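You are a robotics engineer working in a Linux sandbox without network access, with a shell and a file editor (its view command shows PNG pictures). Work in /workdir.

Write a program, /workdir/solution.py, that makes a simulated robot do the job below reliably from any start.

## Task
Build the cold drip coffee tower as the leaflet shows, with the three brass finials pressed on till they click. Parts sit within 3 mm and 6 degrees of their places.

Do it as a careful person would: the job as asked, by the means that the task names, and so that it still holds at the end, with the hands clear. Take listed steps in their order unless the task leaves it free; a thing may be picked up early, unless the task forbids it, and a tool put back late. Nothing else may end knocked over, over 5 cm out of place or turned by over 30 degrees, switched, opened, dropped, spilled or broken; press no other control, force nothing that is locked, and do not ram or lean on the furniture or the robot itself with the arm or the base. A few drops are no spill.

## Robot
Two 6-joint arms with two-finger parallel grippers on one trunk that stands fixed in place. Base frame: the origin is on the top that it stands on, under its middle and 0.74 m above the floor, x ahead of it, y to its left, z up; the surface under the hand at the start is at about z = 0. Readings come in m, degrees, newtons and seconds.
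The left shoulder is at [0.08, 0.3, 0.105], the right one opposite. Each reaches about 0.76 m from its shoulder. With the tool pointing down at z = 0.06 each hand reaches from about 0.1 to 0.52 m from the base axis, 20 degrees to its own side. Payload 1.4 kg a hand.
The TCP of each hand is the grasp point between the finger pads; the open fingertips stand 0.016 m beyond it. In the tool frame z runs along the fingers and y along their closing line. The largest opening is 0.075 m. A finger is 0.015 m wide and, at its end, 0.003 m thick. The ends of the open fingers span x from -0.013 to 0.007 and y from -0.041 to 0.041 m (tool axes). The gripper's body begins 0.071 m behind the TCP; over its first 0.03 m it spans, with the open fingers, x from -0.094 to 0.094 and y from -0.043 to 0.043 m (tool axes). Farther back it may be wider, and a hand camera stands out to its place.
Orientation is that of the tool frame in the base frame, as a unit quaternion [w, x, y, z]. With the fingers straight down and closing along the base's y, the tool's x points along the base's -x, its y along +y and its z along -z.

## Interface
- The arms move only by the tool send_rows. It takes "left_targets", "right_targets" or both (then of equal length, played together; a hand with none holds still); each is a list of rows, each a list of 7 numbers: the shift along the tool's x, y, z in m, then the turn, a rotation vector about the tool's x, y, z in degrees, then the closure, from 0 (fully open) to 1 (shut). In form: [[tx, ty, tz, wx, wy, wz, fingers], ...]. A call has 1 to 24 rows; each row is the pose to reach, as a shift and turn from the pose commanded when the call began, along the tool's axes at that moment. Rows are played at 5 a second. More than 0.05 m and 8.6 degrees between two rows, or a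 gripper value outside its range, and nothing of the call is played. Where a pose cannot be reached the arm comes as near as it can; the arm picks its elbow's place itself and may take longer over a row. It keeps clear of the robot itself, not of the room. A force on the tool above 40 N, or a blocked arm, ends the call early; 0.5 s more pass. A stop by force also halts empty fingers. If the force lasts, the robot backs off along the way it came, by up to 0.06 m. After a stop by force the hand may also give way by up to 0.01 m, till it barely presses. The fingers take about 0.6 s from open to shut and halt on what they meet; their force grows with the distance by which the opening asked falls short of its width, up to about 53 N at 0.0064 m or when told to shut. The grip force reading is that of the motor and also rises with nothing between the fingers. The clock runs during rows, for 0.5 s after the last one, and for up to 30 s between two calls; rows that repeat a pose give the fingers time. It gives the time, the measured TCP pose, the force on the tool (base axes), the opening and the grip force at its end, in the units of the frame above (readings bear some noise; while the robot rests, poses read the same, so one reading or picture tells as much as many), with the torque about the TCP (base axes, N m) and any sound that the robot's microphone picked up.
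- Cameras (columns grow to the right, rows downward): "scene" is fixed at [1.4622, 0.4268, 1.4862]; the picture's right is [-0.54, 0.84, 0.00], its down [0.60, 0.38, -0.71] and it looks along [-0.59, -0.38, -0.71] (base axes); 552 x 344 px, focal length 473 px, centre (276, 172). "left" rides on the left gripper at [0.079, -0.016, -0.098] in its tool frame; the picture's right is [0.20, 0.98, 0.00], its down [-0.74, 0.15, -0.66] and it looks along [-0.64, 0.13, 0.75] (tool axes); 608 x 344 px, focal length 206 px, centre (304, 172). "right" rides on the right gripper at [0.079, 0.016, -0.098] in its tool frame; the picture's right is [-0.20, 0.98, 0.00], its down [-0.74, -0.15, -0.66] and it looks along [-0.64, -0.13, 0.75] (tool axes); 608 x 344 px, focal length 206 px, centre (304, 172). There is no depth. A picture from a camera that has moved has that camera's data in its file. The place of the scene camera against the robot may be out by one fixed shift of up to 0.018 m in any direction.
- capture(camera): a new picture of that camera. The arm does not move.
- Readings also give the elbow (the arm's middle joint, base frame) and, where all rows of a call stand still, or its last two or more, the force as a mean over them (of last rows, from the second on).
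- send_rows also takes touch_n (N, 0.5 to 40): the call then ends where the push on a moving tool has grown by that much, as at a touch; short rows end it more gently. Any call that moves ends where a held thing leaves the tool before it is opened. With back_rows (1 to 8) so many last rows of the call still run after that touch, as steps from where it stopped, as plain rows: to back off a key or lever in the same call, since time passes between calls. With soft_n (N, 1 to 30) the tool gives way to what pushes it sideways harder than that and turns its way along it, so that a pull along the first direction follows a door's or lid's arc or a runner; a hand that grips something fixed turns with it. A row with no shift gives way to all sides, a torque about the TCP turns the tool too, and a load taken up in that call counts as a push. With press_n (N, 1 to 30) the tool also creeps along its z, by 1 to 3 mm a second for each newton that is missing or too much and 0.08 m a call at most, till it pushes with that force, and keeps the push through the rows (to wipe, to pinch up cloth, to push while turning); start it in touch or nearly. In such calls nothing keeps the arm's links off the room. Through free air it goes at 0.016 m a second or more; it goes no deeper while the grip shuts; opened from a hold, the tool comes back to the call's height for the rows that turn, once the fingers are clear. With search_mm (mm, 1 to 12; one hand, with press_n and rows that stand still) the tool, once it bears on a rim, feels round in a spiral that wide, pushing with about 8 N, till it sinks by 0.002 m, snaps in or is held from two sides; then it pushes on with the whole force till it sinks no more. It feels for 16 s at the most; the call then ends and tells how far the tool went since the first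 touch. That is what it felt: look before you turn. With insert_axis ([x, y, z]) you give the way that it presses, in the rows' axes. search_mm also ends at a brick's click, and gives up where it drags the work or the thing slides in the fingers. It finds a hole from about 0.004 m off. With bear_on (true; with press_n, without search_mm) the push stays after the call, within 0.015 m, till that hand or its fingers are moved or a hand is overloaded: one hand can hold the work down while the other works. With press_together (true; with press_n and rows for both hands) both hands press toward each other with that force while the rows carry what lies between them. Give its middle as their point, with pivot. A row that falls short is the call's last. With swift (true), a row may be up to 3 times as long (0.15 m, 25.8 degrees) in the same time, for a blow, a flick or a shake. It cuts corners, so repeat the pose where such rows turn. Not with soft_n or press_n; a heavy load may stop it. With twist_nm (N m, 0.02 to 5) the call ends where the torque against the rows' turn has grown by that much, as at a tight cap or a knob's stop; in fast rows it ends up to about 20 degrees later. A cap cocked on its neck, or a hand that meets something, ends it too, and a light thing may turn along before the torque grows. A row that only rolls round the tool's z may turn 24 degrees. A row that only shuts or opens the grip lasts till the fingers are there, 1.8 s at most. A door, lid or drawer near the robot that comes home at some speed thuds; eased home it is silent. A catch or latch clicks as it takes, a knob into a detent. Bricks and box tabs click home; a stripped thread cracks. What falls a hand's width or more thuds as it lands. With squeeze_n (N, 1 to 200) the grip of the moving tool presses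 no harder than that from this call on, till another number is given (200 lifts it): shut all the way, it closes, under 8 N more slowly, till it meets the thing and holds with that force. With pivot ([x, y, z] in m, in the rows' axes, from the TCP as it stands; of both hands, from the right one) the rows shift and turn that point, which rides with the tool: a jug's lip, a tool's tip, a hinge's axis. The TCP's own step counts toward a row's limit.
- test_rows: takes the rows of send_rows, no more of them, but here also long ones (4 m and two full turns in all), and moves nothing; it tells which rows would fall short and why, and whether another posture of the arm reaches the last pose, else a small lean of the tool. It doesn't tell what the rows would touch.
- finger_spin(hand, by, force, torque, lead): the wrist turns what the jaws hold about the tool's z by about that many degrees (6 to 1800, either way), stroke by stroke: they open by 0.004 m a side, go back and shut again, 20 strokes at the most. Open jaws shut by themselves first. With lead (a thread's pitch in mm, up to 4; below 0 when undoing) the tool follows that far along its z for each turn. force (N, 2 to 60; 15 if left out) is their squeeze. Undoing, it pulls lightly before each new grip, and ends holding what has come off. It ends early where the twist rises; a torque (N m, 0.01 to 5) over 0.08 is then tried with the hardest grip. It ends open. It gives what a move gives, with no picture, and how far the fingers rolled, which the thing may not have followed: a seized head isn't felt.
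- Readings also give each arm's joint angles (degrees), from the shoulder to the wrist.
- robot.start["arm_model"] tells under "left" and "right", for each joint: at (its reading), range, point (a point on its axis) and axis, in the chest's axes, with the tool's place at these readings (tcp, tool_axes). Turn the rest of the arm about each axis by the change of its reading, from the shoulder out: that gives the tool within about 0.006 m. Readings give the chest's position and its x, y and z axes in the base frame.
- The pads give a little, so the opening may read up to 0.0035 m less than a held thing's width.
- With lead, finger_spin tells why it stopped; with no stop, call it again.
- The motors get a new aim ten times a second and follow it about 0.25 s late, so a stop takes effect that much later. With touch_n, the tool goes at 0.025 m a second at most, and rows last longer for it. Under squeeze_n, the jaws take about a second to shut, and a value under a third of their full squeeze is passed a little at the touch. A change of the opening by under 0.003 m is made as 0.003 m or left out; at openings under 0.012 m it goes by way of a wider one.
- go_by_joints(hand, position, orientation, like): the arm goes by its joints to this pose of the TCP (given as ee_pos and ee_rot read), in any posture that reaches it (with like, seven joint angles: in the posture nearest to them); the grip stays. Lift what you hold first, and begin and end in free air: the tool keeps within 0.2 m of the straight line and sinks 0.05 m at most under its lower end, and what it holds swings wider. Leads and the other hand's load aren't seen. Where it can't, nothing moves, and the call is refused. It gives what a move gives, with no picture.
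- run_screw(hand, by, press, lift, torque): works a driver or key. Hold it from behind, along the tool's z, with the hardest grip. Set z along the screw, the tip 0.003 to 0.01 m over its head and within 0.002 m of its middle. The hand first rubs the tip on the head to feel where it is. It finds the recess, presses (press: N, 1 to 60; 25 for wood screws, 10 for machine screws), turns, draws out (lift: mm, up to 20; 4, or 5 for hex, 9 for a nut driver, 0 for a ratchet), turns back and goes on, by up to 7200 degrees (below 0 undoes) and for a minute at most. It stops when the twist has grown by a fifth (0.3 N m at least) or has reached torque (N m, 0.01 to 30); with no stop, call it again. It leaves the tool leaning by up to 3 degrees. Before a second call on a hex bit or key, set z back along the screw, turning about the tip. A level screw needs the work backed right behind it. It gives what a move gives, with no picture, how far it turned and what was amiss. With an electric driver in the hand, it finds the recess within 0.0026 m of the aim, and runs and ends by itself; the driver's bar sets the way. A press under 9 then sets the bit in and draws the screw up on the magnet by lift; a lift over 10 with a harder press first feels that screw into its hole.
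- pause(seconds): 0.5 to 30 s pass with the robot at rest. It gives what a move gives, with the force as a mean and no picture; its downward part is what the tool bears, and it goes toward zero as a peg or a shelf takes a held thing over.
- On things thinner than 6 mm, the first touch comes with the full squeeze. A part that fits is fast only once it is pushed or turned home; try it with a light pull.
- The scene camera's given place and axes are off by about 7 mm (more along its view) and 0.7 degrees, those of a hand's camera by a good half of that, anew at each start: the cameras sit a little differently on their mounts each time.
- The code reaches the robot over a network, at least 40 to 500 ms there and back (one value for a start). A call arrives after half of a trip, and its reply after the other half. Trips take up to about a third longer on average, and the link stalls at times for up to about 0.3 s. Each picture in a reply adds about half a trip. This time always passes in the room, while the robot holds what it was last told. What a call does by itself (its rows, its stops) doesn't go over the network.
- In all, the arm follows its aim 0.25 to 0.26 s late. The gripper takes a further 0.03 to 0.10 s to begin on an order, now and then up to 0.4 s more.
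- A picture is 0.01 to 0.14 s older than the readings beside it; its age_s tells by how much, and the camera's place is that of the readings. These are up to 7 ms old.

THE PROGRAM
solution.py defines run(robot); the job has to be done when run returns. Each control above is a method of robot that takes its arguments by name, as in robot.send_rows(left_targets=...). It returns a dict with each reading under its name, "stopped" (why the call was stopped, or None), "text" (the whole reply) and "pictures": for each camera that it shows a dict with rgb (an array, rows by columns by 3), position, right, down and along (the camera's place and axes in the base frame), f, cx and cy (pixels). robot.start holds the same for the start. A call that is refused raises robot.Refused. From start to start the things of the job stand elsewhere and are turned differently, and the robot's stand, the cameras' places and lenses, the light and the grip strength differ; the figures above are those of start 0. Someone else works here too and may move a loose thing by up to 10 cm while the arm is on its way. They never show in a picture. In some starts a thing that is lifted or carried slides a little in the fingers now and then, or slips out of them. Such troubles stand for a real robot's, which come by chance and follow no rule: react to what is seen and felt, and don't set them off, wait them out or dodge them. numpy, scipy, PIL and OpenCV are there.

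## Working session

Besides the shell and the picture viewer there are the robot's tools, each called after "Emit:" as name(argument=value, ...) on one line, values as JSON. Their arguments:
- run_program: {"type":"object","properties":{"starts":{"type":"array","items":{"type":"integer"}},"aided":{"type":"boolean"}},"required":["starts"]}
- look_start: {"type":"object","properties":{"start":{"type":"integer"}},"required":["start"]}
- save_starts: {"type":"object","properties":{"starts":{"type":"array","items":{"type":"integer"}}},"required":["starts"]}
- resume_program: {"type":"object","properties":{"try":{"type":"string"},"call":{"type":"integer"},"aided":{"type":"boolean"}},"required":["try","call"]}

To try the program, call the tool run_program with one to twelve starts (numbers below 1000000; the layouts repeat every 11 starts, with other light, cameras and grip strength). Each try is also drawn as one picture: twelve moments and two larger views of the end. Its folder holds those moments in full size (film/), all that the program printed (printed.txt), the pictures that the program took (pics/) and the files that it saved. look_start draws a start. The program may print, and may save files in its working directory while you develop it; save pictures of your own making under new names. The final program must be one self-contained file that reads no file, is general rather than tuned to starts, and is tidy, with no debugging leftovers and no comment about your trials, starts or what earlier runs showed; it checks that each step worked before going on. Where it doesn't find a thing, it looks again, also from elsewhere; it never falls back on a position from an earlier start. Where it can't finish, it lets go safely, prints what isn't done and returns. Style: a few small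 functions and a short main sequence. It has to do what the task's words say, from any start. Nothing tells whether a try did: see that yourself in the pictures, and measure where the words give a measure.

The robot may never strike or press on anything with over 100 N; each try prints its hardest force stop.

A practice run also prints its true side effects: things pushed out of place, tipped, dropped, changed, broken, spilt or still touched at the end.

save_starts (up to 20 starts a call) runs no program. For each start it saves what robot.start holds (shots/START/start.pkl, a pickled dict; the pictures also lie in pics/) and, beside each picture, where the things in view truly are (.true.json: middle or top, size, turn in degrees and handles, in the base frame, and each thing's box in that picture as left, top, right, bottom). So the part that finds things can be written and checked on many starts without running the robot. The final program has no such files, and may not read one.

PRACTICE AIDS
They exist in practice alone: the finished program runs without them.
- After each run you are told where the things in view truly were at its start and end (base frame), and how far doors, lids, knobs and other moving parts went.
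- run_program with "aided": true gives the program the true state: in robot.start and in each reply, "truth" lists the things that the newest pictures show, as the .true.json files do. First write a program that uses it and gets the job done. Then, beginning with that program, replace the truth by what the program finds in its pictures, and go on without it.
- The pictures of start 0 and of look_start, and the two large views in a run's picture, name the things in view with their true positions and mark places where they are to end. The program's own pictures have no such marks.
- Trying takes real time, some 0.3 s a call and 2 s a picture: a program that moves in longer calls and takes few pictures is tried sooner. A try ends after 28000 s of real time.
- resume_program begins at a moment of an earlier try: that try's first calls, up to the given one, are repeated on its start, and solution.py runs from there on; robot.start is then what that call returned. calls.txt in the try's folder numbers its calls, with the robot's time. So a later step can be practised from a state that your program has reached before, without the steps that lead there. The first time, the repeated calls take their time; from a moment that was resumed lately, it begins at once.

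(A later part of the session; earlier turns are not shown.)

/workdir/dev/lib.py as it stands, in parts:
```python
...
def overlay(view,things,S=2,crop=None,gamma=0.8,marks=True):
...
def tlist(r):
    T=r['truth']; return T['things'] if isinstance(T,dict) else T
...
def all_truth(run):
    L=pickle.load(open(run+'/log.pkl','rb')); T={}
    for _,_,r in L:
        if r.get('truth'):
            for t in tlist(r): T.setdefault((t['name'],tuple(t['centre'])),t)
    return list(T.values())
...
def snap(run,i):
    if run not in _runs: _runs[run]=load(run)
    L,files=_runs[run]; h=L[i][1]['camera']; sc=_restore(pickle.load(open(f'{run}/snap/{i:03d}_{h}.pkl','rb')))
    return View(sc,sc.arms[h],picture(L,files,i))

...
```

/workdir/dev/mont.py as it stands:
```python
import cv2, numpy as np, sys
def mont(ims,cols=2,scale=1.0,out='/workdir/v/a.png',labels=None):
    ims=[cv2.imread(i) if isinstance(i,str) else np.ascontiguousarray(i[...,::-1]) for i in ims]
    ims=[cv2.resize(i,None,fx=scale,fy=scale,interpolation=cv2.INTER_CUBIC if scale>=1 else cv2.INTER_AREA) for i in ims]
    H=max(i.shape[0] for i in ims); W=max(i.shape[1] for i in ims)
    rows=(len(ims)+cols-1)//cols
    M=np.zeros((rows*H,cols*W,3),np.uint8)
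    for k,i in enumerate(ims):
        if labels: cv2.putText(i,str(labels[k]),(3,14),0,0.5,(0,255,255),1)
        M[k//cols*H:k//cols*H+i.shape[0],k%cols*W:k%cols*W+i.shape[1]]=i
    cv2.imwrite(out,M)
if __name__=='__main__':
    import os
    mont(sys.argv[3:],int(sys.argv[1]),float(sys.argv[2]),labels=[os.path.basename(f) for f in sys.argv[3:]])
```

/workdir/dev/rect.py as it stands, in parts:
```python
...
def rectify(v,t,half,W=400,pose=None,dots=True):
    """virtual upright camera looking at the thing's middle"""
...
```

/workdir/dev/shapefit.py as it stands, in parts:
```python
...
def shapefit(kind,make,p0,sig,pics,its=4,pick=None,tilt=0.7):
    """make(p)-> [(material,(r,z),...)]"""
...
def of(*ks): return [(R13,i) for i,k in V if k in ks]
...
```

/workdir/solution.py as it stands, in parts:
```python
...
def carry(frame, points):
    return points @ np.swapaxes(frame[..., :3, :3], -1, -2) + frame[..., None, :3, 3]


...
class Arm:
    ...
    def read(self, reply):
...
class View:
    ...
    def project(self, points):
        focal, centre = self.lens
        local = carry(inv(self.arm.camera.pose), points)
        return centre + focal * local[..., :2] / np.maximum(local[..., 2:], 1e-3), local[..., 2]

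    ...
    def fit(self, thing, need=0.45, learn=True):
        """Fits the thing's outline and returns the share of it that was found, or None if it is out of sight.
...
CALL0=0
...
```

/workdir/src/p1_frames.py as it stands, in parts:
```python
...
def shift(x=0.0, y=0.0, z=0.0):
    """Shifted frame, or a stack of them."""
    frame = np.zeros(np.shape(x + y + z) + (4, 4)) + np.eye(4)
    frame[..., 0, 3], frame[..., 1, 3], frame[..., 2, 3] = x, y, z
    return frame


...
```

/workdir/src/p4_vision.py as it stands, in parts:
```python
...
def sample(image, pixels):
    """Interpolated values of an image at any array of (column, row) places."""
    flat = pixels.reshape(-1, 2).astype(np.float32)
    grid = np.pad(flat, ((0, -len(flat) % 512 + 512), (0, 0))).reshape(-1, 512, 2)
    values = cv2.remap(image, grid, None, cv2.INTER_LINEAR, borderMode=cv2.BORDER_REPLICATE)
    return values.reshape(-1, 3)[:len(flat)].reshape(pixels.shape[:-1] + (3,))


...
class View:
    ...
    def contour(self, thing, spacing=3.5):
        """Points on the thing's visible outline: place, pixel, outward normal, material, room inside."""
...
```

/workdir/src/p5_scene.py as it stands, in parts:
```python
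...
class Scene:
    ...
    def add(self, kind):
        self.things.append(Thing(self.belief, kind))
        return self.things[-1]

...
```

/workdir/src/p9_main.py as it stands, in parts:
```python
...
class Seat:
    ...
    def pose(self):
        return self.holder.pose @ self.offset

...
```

View /workdir/runs/020_start6/film.png

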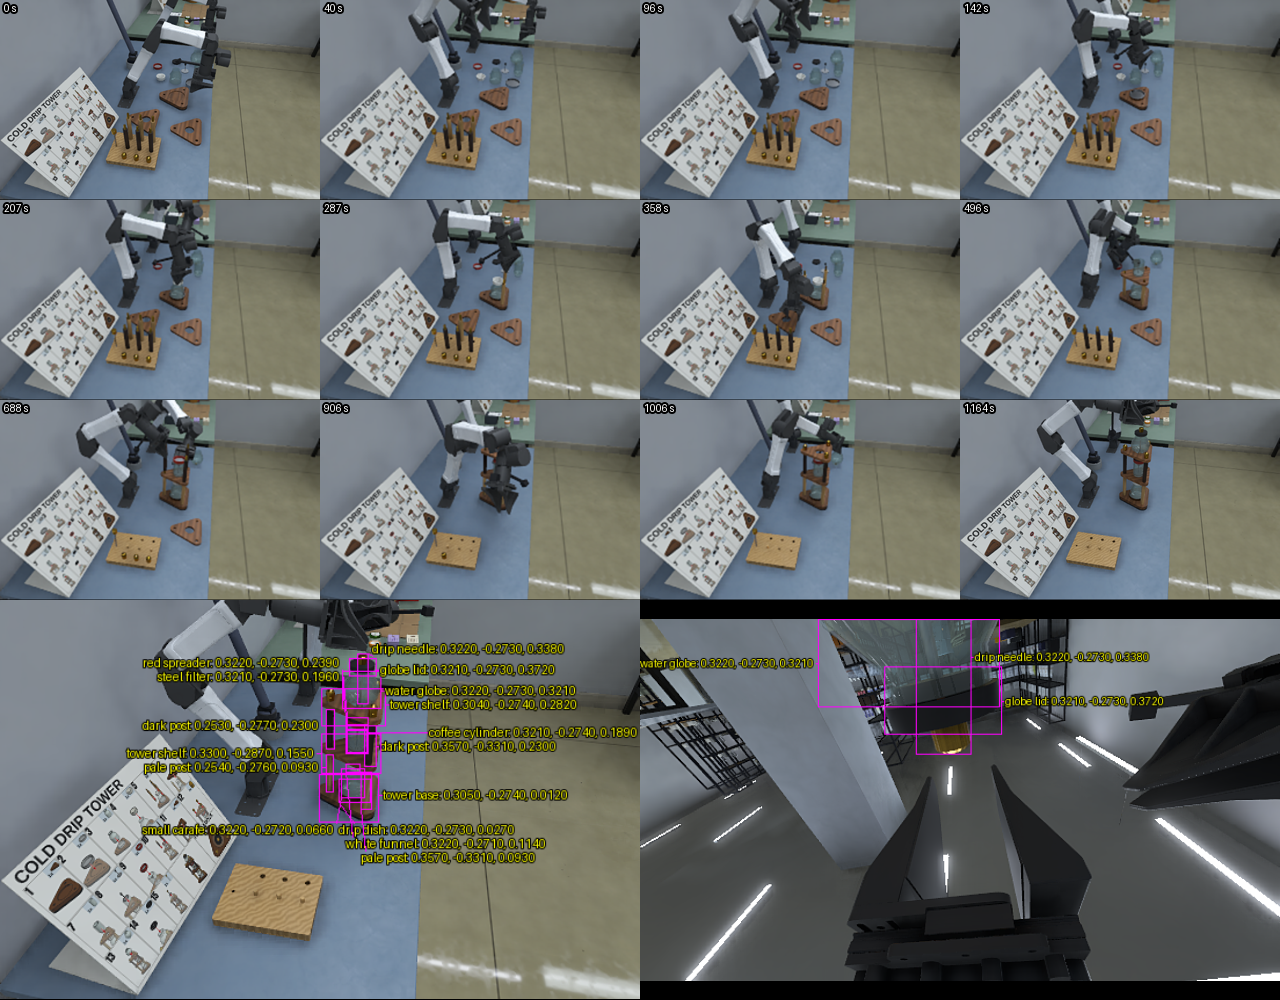

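```bash
cd /workdir; export OMP_NUM_THREADS=1 OPENBLAS_NUM_THREADS=1; cat >> dev/lib.py <<'E'
def load(run):
    L=pickle.load(open(run+'/log.pkl','rb')); files=[f for f in sorted(glob.glob(run+'/pics/*.png'),key=lambda f:int(os.path.basename(f).split('_')[0])) if not os.path.basename(f).startswith('000')]
    import re; c0=int(re.search(r'^CALL0=(\d+)',open(run+'/solution.py').read(),re.M).group(1)); L=[L[0]]*(c0+1)+L[1:]
    caps=[i for i,l in enumerate(L) if l[0]=='capture']
    return L,dict(zip(caps,files[len(files)-len(caps):]))
E
python3 - <<'E'
exec(open('/workdir/dev/lib.py').read())
L,f=load('runs/020_start6'); print(len(L),len(f),len(glob.glob('runs/020_start6/pics/*.png')))
T={}
for _,_,r in L[-12:]:
    if r.get('truth'):
        for t in tlist(r): T[t['name']]=t
for k in T:
    if k.split()[-1] in ('globe','lid','needle','finial','shelf'): print({a:b for a,b in T[k].items() if a!='box'})
E
cat > dev/cv.py <<'E'
"""python3 dev/cv.py run kind[,kind] radius calls... : like sv, cropped round the first kind's middle; raw beside if RAW=1"""
from lib import *
run='runs/'+sys.argv[1]; kinds=sys.argv[2].split(','); r=float(sys.argv[3]); calls=[int(c) for c in sys.argv[4:]]; ims=[]
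for i in calls:
    v=snap(run,i); sc=v.scene; R=sc.arms['right']
    ts=[t for k in kinds for t in sc.things if t.known and (t.kind==k or t.built==k or k=='load' and t is R.load)]
    if not os.environ.get('NOFIT'): v.fit(v.arm.fingers); print(i,v.arm.hand,np.array([v.fit(t,need=0.3) for t in ts],float).round(2))
    m=v.project(carry(ts[0].pose,ts[0].shape.middle[None]))[0][0]; m=np.clip(m,[r,r*0.75],[608-r,344-r*0.75])
    W=640 if len(calls)<5 else 440
    ims.append(cv2.resize(overlay(v,ts,4,(m[0]-r,m[1]-r*0.75,m[0]+r,m[1]+r*0.75)),(W,W*3//4),interpolation=cv2.INTER_AREA))
mont(ims,2 if len(calls)<5 else 3,1,labels=calls)
E
python3 dev/cv.py 020_start6 "globe,lid" 120 616 622 626 627 638 639
```

```text
726 103 104
{'name': 'tower shelf', 'centre': [0.33, -0.287, 0.155], 'size': [0.16, 0.144, 0.012], 'yaw': -147.0, 'tilt': 0, 'foot_top_z': [0.149, 0.161]}
{'name': 'water globe', 'centre': [0.322, -0.273, 0.321], 'size': [0.083, 0.083, 0.098], 'yaw': 72.0, 'tilt': 0, 'foot_top_z': [0.272, 0.37]}
616 right [0.73  nan]
622 right [0.58  nan]
626 right [0.58  nan]
627 left [0.53  nan]
638 right [0.69  nan]
639 left [0.57  nan]
```

View /workdir/v/a.png

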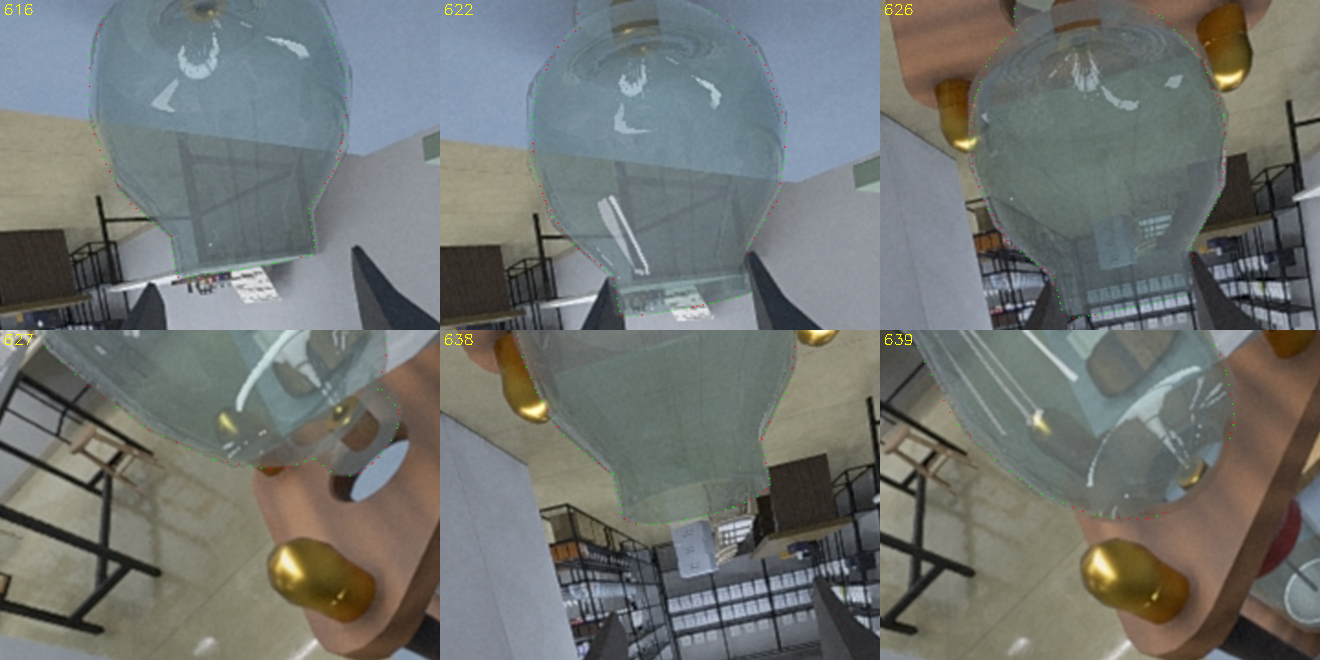

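```bash
cd /workdir; export OMP_NUM_THREADS=1 OPENBLAS_NUM_THREADS=1; python3 dev/cv.py 020_start6 "lid" 85 644 659 663 671 677 678; cp v/a.png v/b.png; python3 dev/cv.py 020_start6 "needle,lid,globe" 150 683 689 707 708 719 720; cat dev/shapefit.py | head -50
```

```text
644 right [0.51]
659 right [0.49]
663 right [0.51]
671 left [0.73]
677 right [0.91]
678 left [0.88]
683 right [0.51  nan  nan]
689 right [0.76  nan  nan]
707 right [0.41  nan  nan]
708 left [0.9  1.   0.58]
719 right [0.39 0.54 0.49]
720 left [0.52 0.37 0.6 ]
from rect import *
def poly_dist(uv,e):
    h=uv[cv2.convexHull(uv.astype(np.float32),returnPoints=False)[:,0]]
    d=np.roll(h,-1,0)-h; n=unit(np.c_[d[:,1],-d[:,0]]); n*=np.sign(((h-h.mean(0))*n).sum(1))[:,None]
    return ((e[:,None]-h[None])*n[None]).sum(2).max(1)
def shapefit(kind,make,p0,sig,pics,its=4,pick=None,tilt=0.7):
    """make(p)-> [(material,(r,z),...)]"""
    p0,sig=np.array(p0,float),np.array(sig,float); p=p0.copy(); n=len(p)
    for it in range(its):
        SHAPES[kind]=Shape([lathe(*a) for a in make(p)]); data=[]; ims=[]; shs=[]
        for run,i in pics:
            v=snap(run,i); sc=v.scene; t=pick(sc) if pick else [t for t in sc.things if t.kind==kind][0]; v.fit(v.arm.fingers)
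            t.put(t.parent,t.pose,spread(4,4,tilt,0)); s=v.fit(t,need=0.1); shs.append(s)
            if not s or s<0.25: continue
            t.put(t.parent,t.pose,spread(1,1,tilt/2,0)); v.fit(t,need=0.1)
            P,uv,nn,m,room=v.contour(t,2); off,b=v.edges(uv,nn,m,room,3 if it<2 else 1.5); ok=b>0.4; e=(uv+off[:,None]*nn)[ok]
            C=inv(v.arm.camera.pose)@t.pose; f,c=v.lens
            D=np.array([abs(poly_dist(v.project(carry(t.pose,q.corners))[0],uv[ok])) for q in t.shape.pieces]).argmin(0)
            data.append((C,f,c,e,D))
            if it==its-1: ims.append(rectify(v,t,max(t.shape.high-t.shape.low)*0.68,300))
        SM=np.r_[[0.004]*3,np.radians([tilt,tilt])]
        def one(p,d,m):
            C,f,c,e,D=d; out=[]; T=C@from_twist(np.r_[m,0])
            for k,a in enumerate(make(p)):
                if (D==k).any():
                    X=carry(T,np.concatenate([ring(r,z,32) for r,z in a[1:]])*MM); out.append(poly_dist(X[:,:2]/X[:,2:]*f+c,e[D==k]))
            return np.concatenate(out)
        z=(p-p0)/sig; M=[np.zeros(5) for d in data]
        for gn in range(4):
            H=np.eye(n); g=z.copy(); keep=[]; al=[]
            for d,m in zip(data,M):
                f=lambda x:one(p0+sig*x[:n],d,x[n:]*SM); x=np.r_[z,m]; r=f(x); J=np.stack([(f(x+1e-2*e)-r)/1e-2 for e in np.eye(n+5)],1)
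                w=1/(1+(r/0.6)**2)/0.7; A=J.T@(J*w[:,None]); bb=J.T@(w*r); Di=inv(A[n:,n:]+np.eye(5)); b2=bb[n:]+m
                H+=A[:n,:n]-A[:n,n:]@Di@A[n:,:n]; g+=bb[:n]-A[:n,n:]@Di@b2; keep.append((Di,A[n:,:n],b2)); al.append(r)
            dz=-np.linalg.solve(H,g); z+=dz; M=[m-Di@(b2+B@dz) for m,(Di,B,b2) in zip(M,keep)]
        p=p0+sig*z
    print(kind,p.round(1),'±',(sig*np.sqrt(np.diag(inv(H)))).round(1),'res',np.median(abs(np.concatenate(al))).round(2),np.array(shs,float).round(2))
    return ims
R13='runs/013_start2'; V=pickle.load(open(R13+'/V.pkl','rb'))
def of(*ks): return [(R13,i) for i,k in V if k in ks]
if __name__=='__main__':
    ims=[]
    ims+=shapefit('carafe',lambda p:[('glass',(p[0],0),(35,p[1]),(35,p[2]),(p[3],p[4])),('glass',(p[3],p[4]),(p[5],88))],[34,3,54,23,75,23],[2,1,4,2,4,2],of('carafe')+[('runs/011_start2',50),('runs/011_start2',55)])
    ims+=shapefit('coffee cylinder',lambda p:[('glass',(p[0],0),(p[1],p[2])),('glass',(p[3],p[2]),(28,p[4]),(28,95))],[18,18.5,11,23,15],[2,2,3,4,3],of('coffee cylinder'))
    ims+=shapefit('globe',lambda p:[('glass',(p[0],0),(p[0],p[1])),('glass',(p[2],p[1]),(p[3],20),(p[4],32),(41.5,p[5]),(p[6],58),(p[7],70),(p[8],p[9])),('glass',(p[8],p[9]),(p[10],98))],[18.5,11,21,33,39.5,45,40.5,34,25,82,25.5],[2,3,4,3,2,4,2,3,2,3,2],of('globe'))
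    mont(ims,4,1)
    shapefit('funnel',lambda p:[('white',(p[0],0),(p[1],p[2])),('white',(26,p[2]),(26,24))],[17,19,8],[3,3,2],of('funnel'))
    shapefit('spreader',lambda p:[('red',(p[0],0),(p[1],p[2])),('red',(28,p[2]),(28,19))],[23,23,6],[3,3,2],of('spreader'))
    shapefit('lid',lambda p:[('black',(p[0],0),(p[1],p[2])),('black',(27,p[2]),(27,17))],[21,21,6],[3,3,2],of('lid'))
    shapefit('filter',lambda p:[('faint',(24.5,0),(24.5,p[0]-0.5)),('steel',(24.5,p[0]-0.5),(24.5,p[0])),('faint',(2,p[0]),(2,p[1])),('black',(p[2],p[1]),(p[2],62))],[4,48,6],[2,3,1],of('filter'))
```

View /workdir/v/b.png

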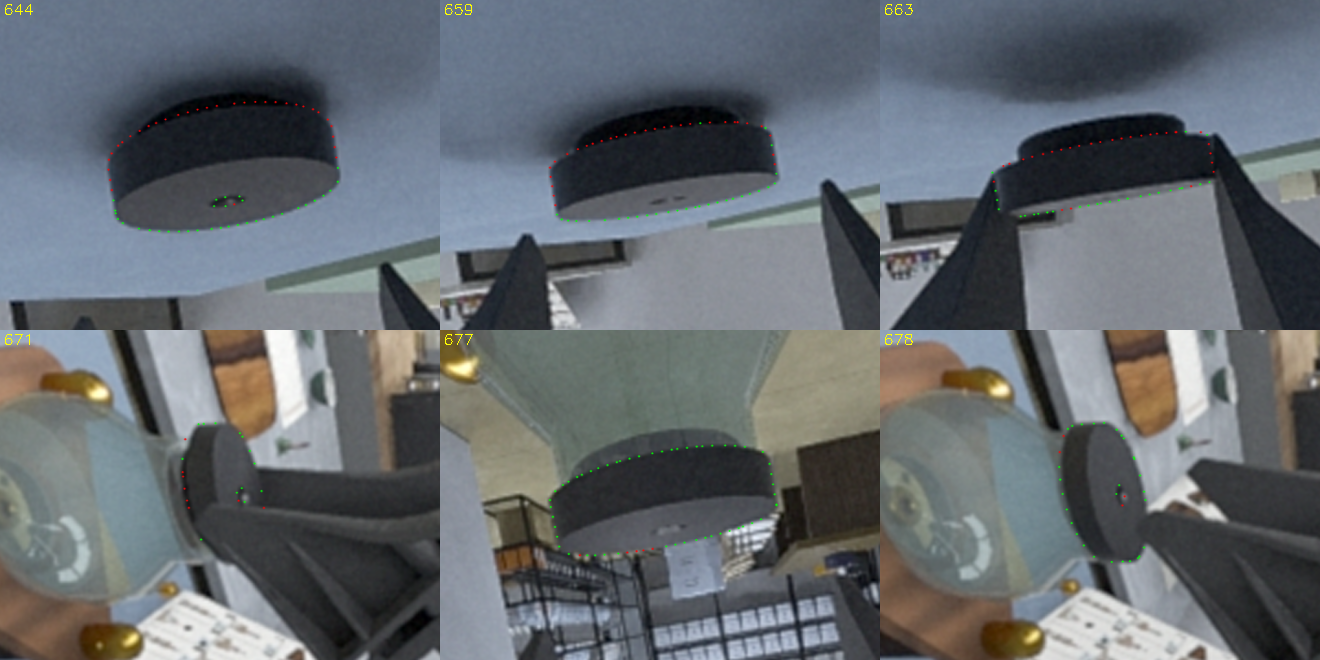

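View /workdir/v/a.png

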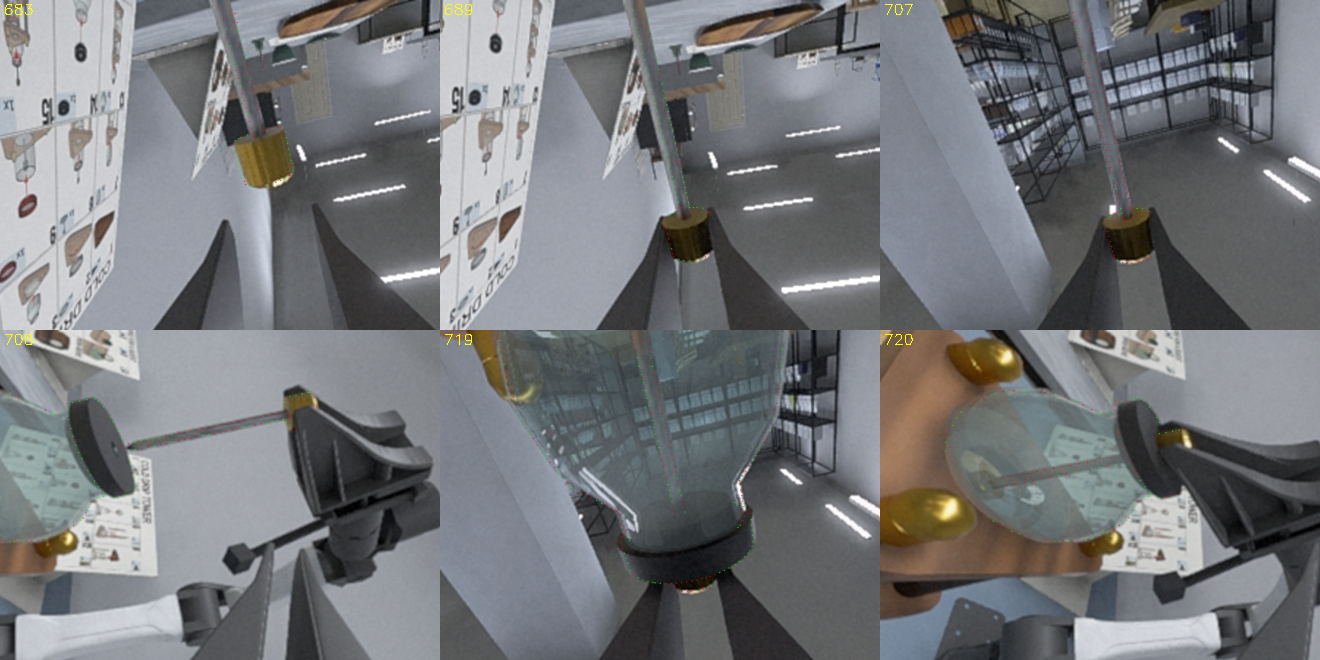

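```bash
cd /workdir; export OMP_NUM_THREADS=1 OPENBLAS_NUM_THREADS=1; sed -i '/^R13=/,$d' dev/shapefit.py; cat dev/rect.py | head -30; cat > dev/c2.py <<'E'
from shapefit import *
R='runs/020_start6'; of=lambda *c:[(R,i) for i in c]
ims=[]
ims+=shapefit('globe',lambda p:[('glass',(p[0],0),(p[0],p[1])),('glass',(p[2],p[1]),(p[3],24),(p[4],34),(41.5,p[5]),(p[6],58),(p[7],70),(p[8],p[9])),('glass',(p[8],p[9]),(p[10],98))],[19.5,16,23,33,39.5,47,40.5,35,24,83,24.5],[0.5,0.5,4,3,2,4,2,3,1,3,1],of(614,616,622,626,627,632,635,638,639,668,671,677,695,708),tilt=2)[::2]
ims+=shapefit('lid',lambda p:[('black',(p[0],0),(p[1],p[2])),('black',(27,p[2]),(27,p[3]))],[21,21,6,17],[3,3,2,0.3],of(644,646,657,659,663,667,668,670,671),tilt=2)[::3]
ims+=shapefit('needle',lambda p:[('steel',(p[0],0),(p[0],p[1])),('brass',(p[2],p[1]),(p[2],122))],[2,105,10],[1,3,1],of(683,685,689,694,695,700,703,707,708,711),tilt=2)[::2]
mont(ims,5,1)
E
python3 dev/c2.py
```

```text
from lib import *
def rectify(v,t,half,W=400,pose=None,dots=True):
    """virtual upright camera looking at the thing's middle"""
    P=t.pose if pose is None else pose; m=carry(P,t.shape.middle[None])[0]; e=v.arm.camera.pose[:3,3]
    a=unit(m-e); r=unit(np.cross(a,P[:3,2])); u=np.cross(r,a); g=np.linspace(-half,half,W)
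    X=m+g[None,:,None]*r-g[:,None,None]*u; uv=v.project(X.reshape(-1,3))[0].reshape(W,W,2).astype(np.float32)
    im=cv2.remap(v.picture['rgb'],uv,None,cv2.INTER_CUBIC); im=np.clip((im.astype(float)-20)*255/(max(np.percentile(im,97),120)-10),0,255).astype(np.uint8)
    if dots:
        pts,px,n,mt,room=v.contour(t,3)
        if len(pts):
            off,b=v.edges(px,n,mt,room,1.5); d=pts-e; d=d*(norm(m-e)/(d@a))[:,None]+e-m
            for x,y,o,bb in zip(d@r,-d@u,off,b): cv2.circle(im,(int((x/half+1)/2*(W-1)*16),int((y/half+1)/2*(W-1)*16)),12,(0,255,0) if abs(o)<0.8 and bb>0.35 else (255,0,0),-1,cv2.LINE_AA,4)
    return im
if __name__=='__main__':
    run='runs/013_start2'; V=pickle.load(open(run+'/V.pkl','rb')); ims=[]; lab=[]
    for k in sys.argv[1].split(','):
        for i in [i for i,kk in V if kk==k]:
            v=snap(run,i); t=[t for t in v.scene.things if t.kind==k][0]; v.fit(v.arm.fingers)
            for o in v.scene.things:
                if o.kind in('base','shelf','spreader','funnel','lid'): v.fit(o)
            t.loosen(spread(1,1,0,0)); s=v.fit(t,need=0.1); ims.append(rectify(v,t,max(t.shape.high-t.shape.low)*0.68,380)); lab.append(f'{i} {k} {s or 0:.2f} {norm(t.pose[:3,3]-v.arm.camera.pose[:3,3]):.2f}')
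    mont(ims,int(sys.argv[2]) if len(sys.argv)>2 else 3,1,labels=lab)
globe [19.7 15.9 22.  32.5 38.9 47.7 40.  36.1 24.2 84.7 24.3] ± [0.1 0.5 0.7 0.2 0.1 0.4 0.1 0.1 0.1 0.2 0.1] res 0.45 [0.67 0.65 0.62 0.73 0.55 0.7  0.65 0.79 0.61 0.57 0.56 0.83 0.57 0.53]
lid [18.3 24.2  6.2 16.8] ± [0.4 1.  0.2 0.2] res 0.13 [0.47 0.44 0.46 0.48 0.63 0.8  0.74 0.82 0.59]
needle [  2.9 107.1   9.6] ± [0.  0.2 0.1] res 0.22 [0.45 0.85 0.79 0.63 0.92 0.9  0.85 0.71 0.86 0.97]
```

View /workdir/v/a.png

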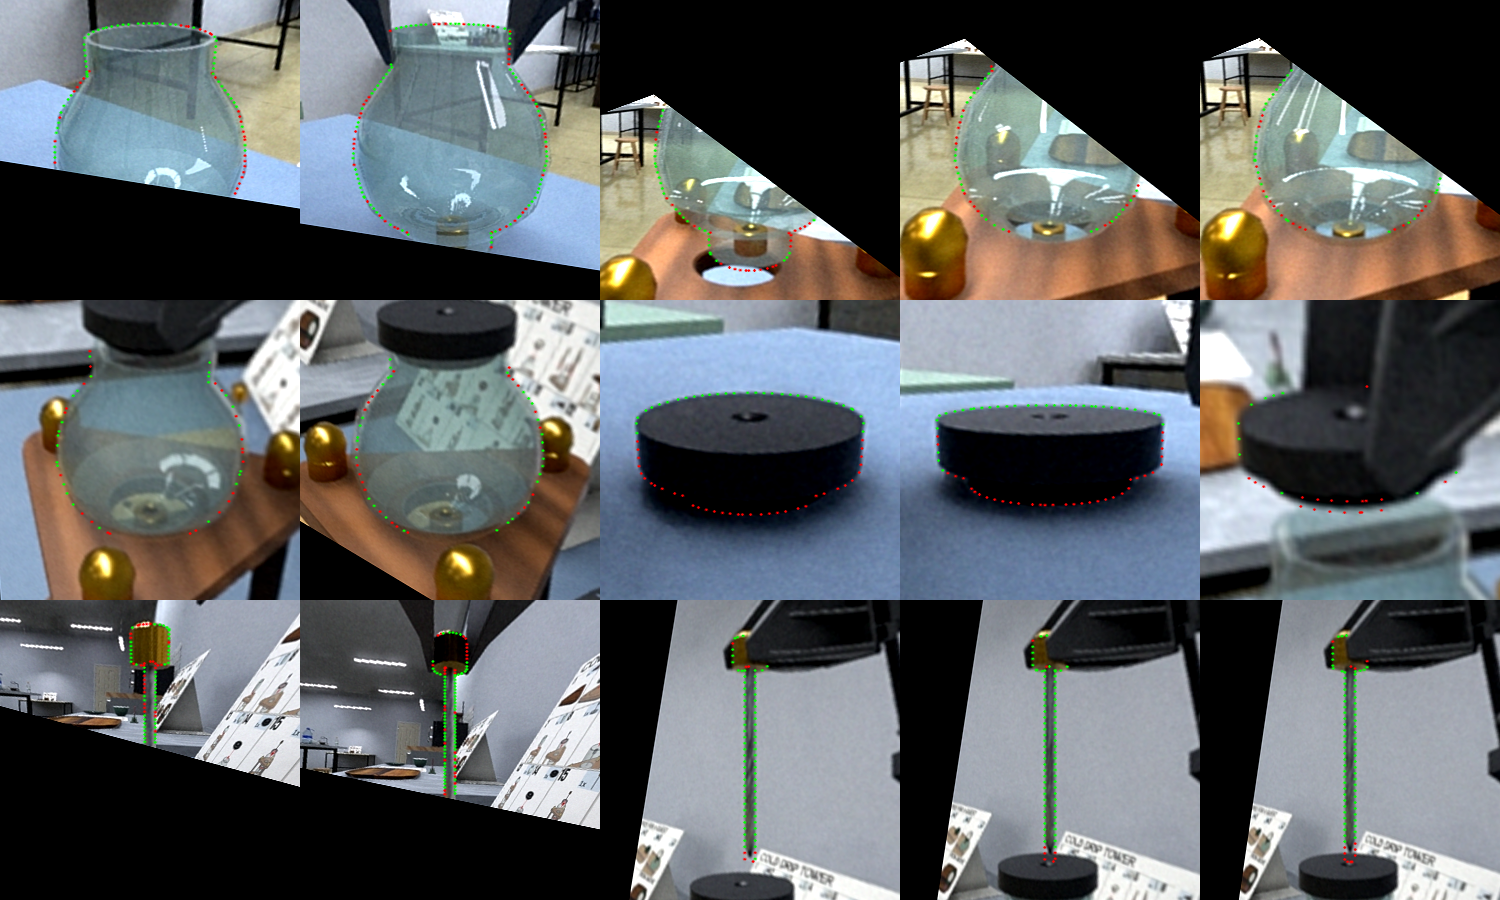

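```bash
cd /workdir; export OMP_NUM_THREADS=1 OPENBLAS_NUM_THREADS=1; python3 - <<'E'
exec(open('/workdir/dev/lib.py').read())
import json
seen=set()
for run in ('runs/020_start6','runs/019_start6','runs/019_start10'):
  for t in all_truth(run):
    if t['name'].split()[-1] in ('lid','needle','finial') and (t['name'],t['centre'][2]) not in seen: seen.add((t['name'],t['centre'][2])); print(run,{a:b for a,b in t.items() if a!='box'})
names=set()
for f in glob.glob('shots/*/**/*.true.json',recursive=True):
    T=json.load(open(f)); T=T['things'] if isinstance(T,dict) else T
    for t in T:
        if t['name'] not in names: names.add(t['name']); print(t['name'],t.get('size'),t.get('foot_top_z'))
# lid colours
for i in (644,659,663,668,671,677,678):
    v=snap('runs/020_start6',i); t=[t for t in v.scene.things if t.kind=='lid'][0]; v.fit(t,need=0.2)
    P,uv,n,m,room=v.contour(t); c=sample(v.colour,uv-2.5*n); print(i,np.percentile(c,[10,50,90],axis=0).T.round(2).tolist())
E
```

```text
tower base [0.173, 0.157, 0.024] [0.0, 0.024]
drip dish [0.081, 0.081, 0.016] [0.0, 0.016]
white funnel [0.052, 0.052, 0.024] [0.0, 0.024]
pale post [0.018, 0.018, 0.165] [0.008, 0.173]
dark post [0.018, 0.018, 0.137] [0.022, 0.159]
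tower shelf [0.16, 0.144, 0.012] [0.0, 0.012]
coffee cylinder [0.056, 0.056, 0.095] [0.0, 0.095]
red spreader [0.056, 0.056, 0.019] [0.0, 0.019]
water globe [0.083, 0.083, 0.098] [0.0, 0.098]
globe lid [0.054, 0.054, 0.017] [0.0, 0.017]
drip needle [0.02, 0.02, 0.122] [0.004, 0.126]
small carafe [0.07, 0.07, 0.088] [0.0, 0.088]
steel filter [0.049, 0.049, 0.062] [0.0, 0.062]
644 [[-0.02, 0.08, 0.12], [-0.08, -0.05, 0.05], [-1.92, -0.95, -0.83]]
659 [[-0.02, 0.05, 0.12], [-0.08, -0.01, 0.04], [-1.81, -1.27, -0.59]]
663 [[-0.03, 0.04, 0.12], [-0.1, -0.02, 0.04], [-1.87, -1.47, -0.57]]
668 [[0.09, 0.12, 0.15], [-0.13, -0.08, -0.06], [-1.34, -0.96, -0.65]]
671 [[0.1, 0.12, 0.16], [-0.15, -0.1, -0.07], [-1.28, -0.88, -0.68]]
677 [[0.08, 0.11, 0.13], [-0.14, -0.09, -0.07], [-1.59, -1.32, -0.67]]
678 [[0.07, 0.11, 0.14], [-0.18, -0.07, -0.05], [-1.3, -0.91, -0.71]]
```

```bash
cd /workdir; export OMP_NUM_THREADS=1 OPENBLAS_NUM_THREADS=1; cat > dev/c3.py <<'E'
from rect import *
R='runs/020_start6'; ims=[]
for i in (724,725):
    v=snap(R,i); t=[t for t in v.scene.things if t.kind=='needle'][0]
    ims.append(rectify(v,t,0.03,480,pose=t.pose@shift(z=0.045),dots=False))
v=snap(R,725); t=[t for t in v.scene.things if t.kind=='needle'][0]
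ims.append(rectify(v,t,0.03,480,pose=t.pose@shift(z=-0.05),dots=False))
mont(ims,3,1)
E
python3 dev/c3.py; ls runs/020_start6/film
```

```text
00_0s.png
01_40s.png
02_96s.png
03_142s.png
04_207s.png
05_287s.png
06_358s.png
07_496s.png
08_688s.png
09_906s.png
10_1006s.png
11_1164s.png
```

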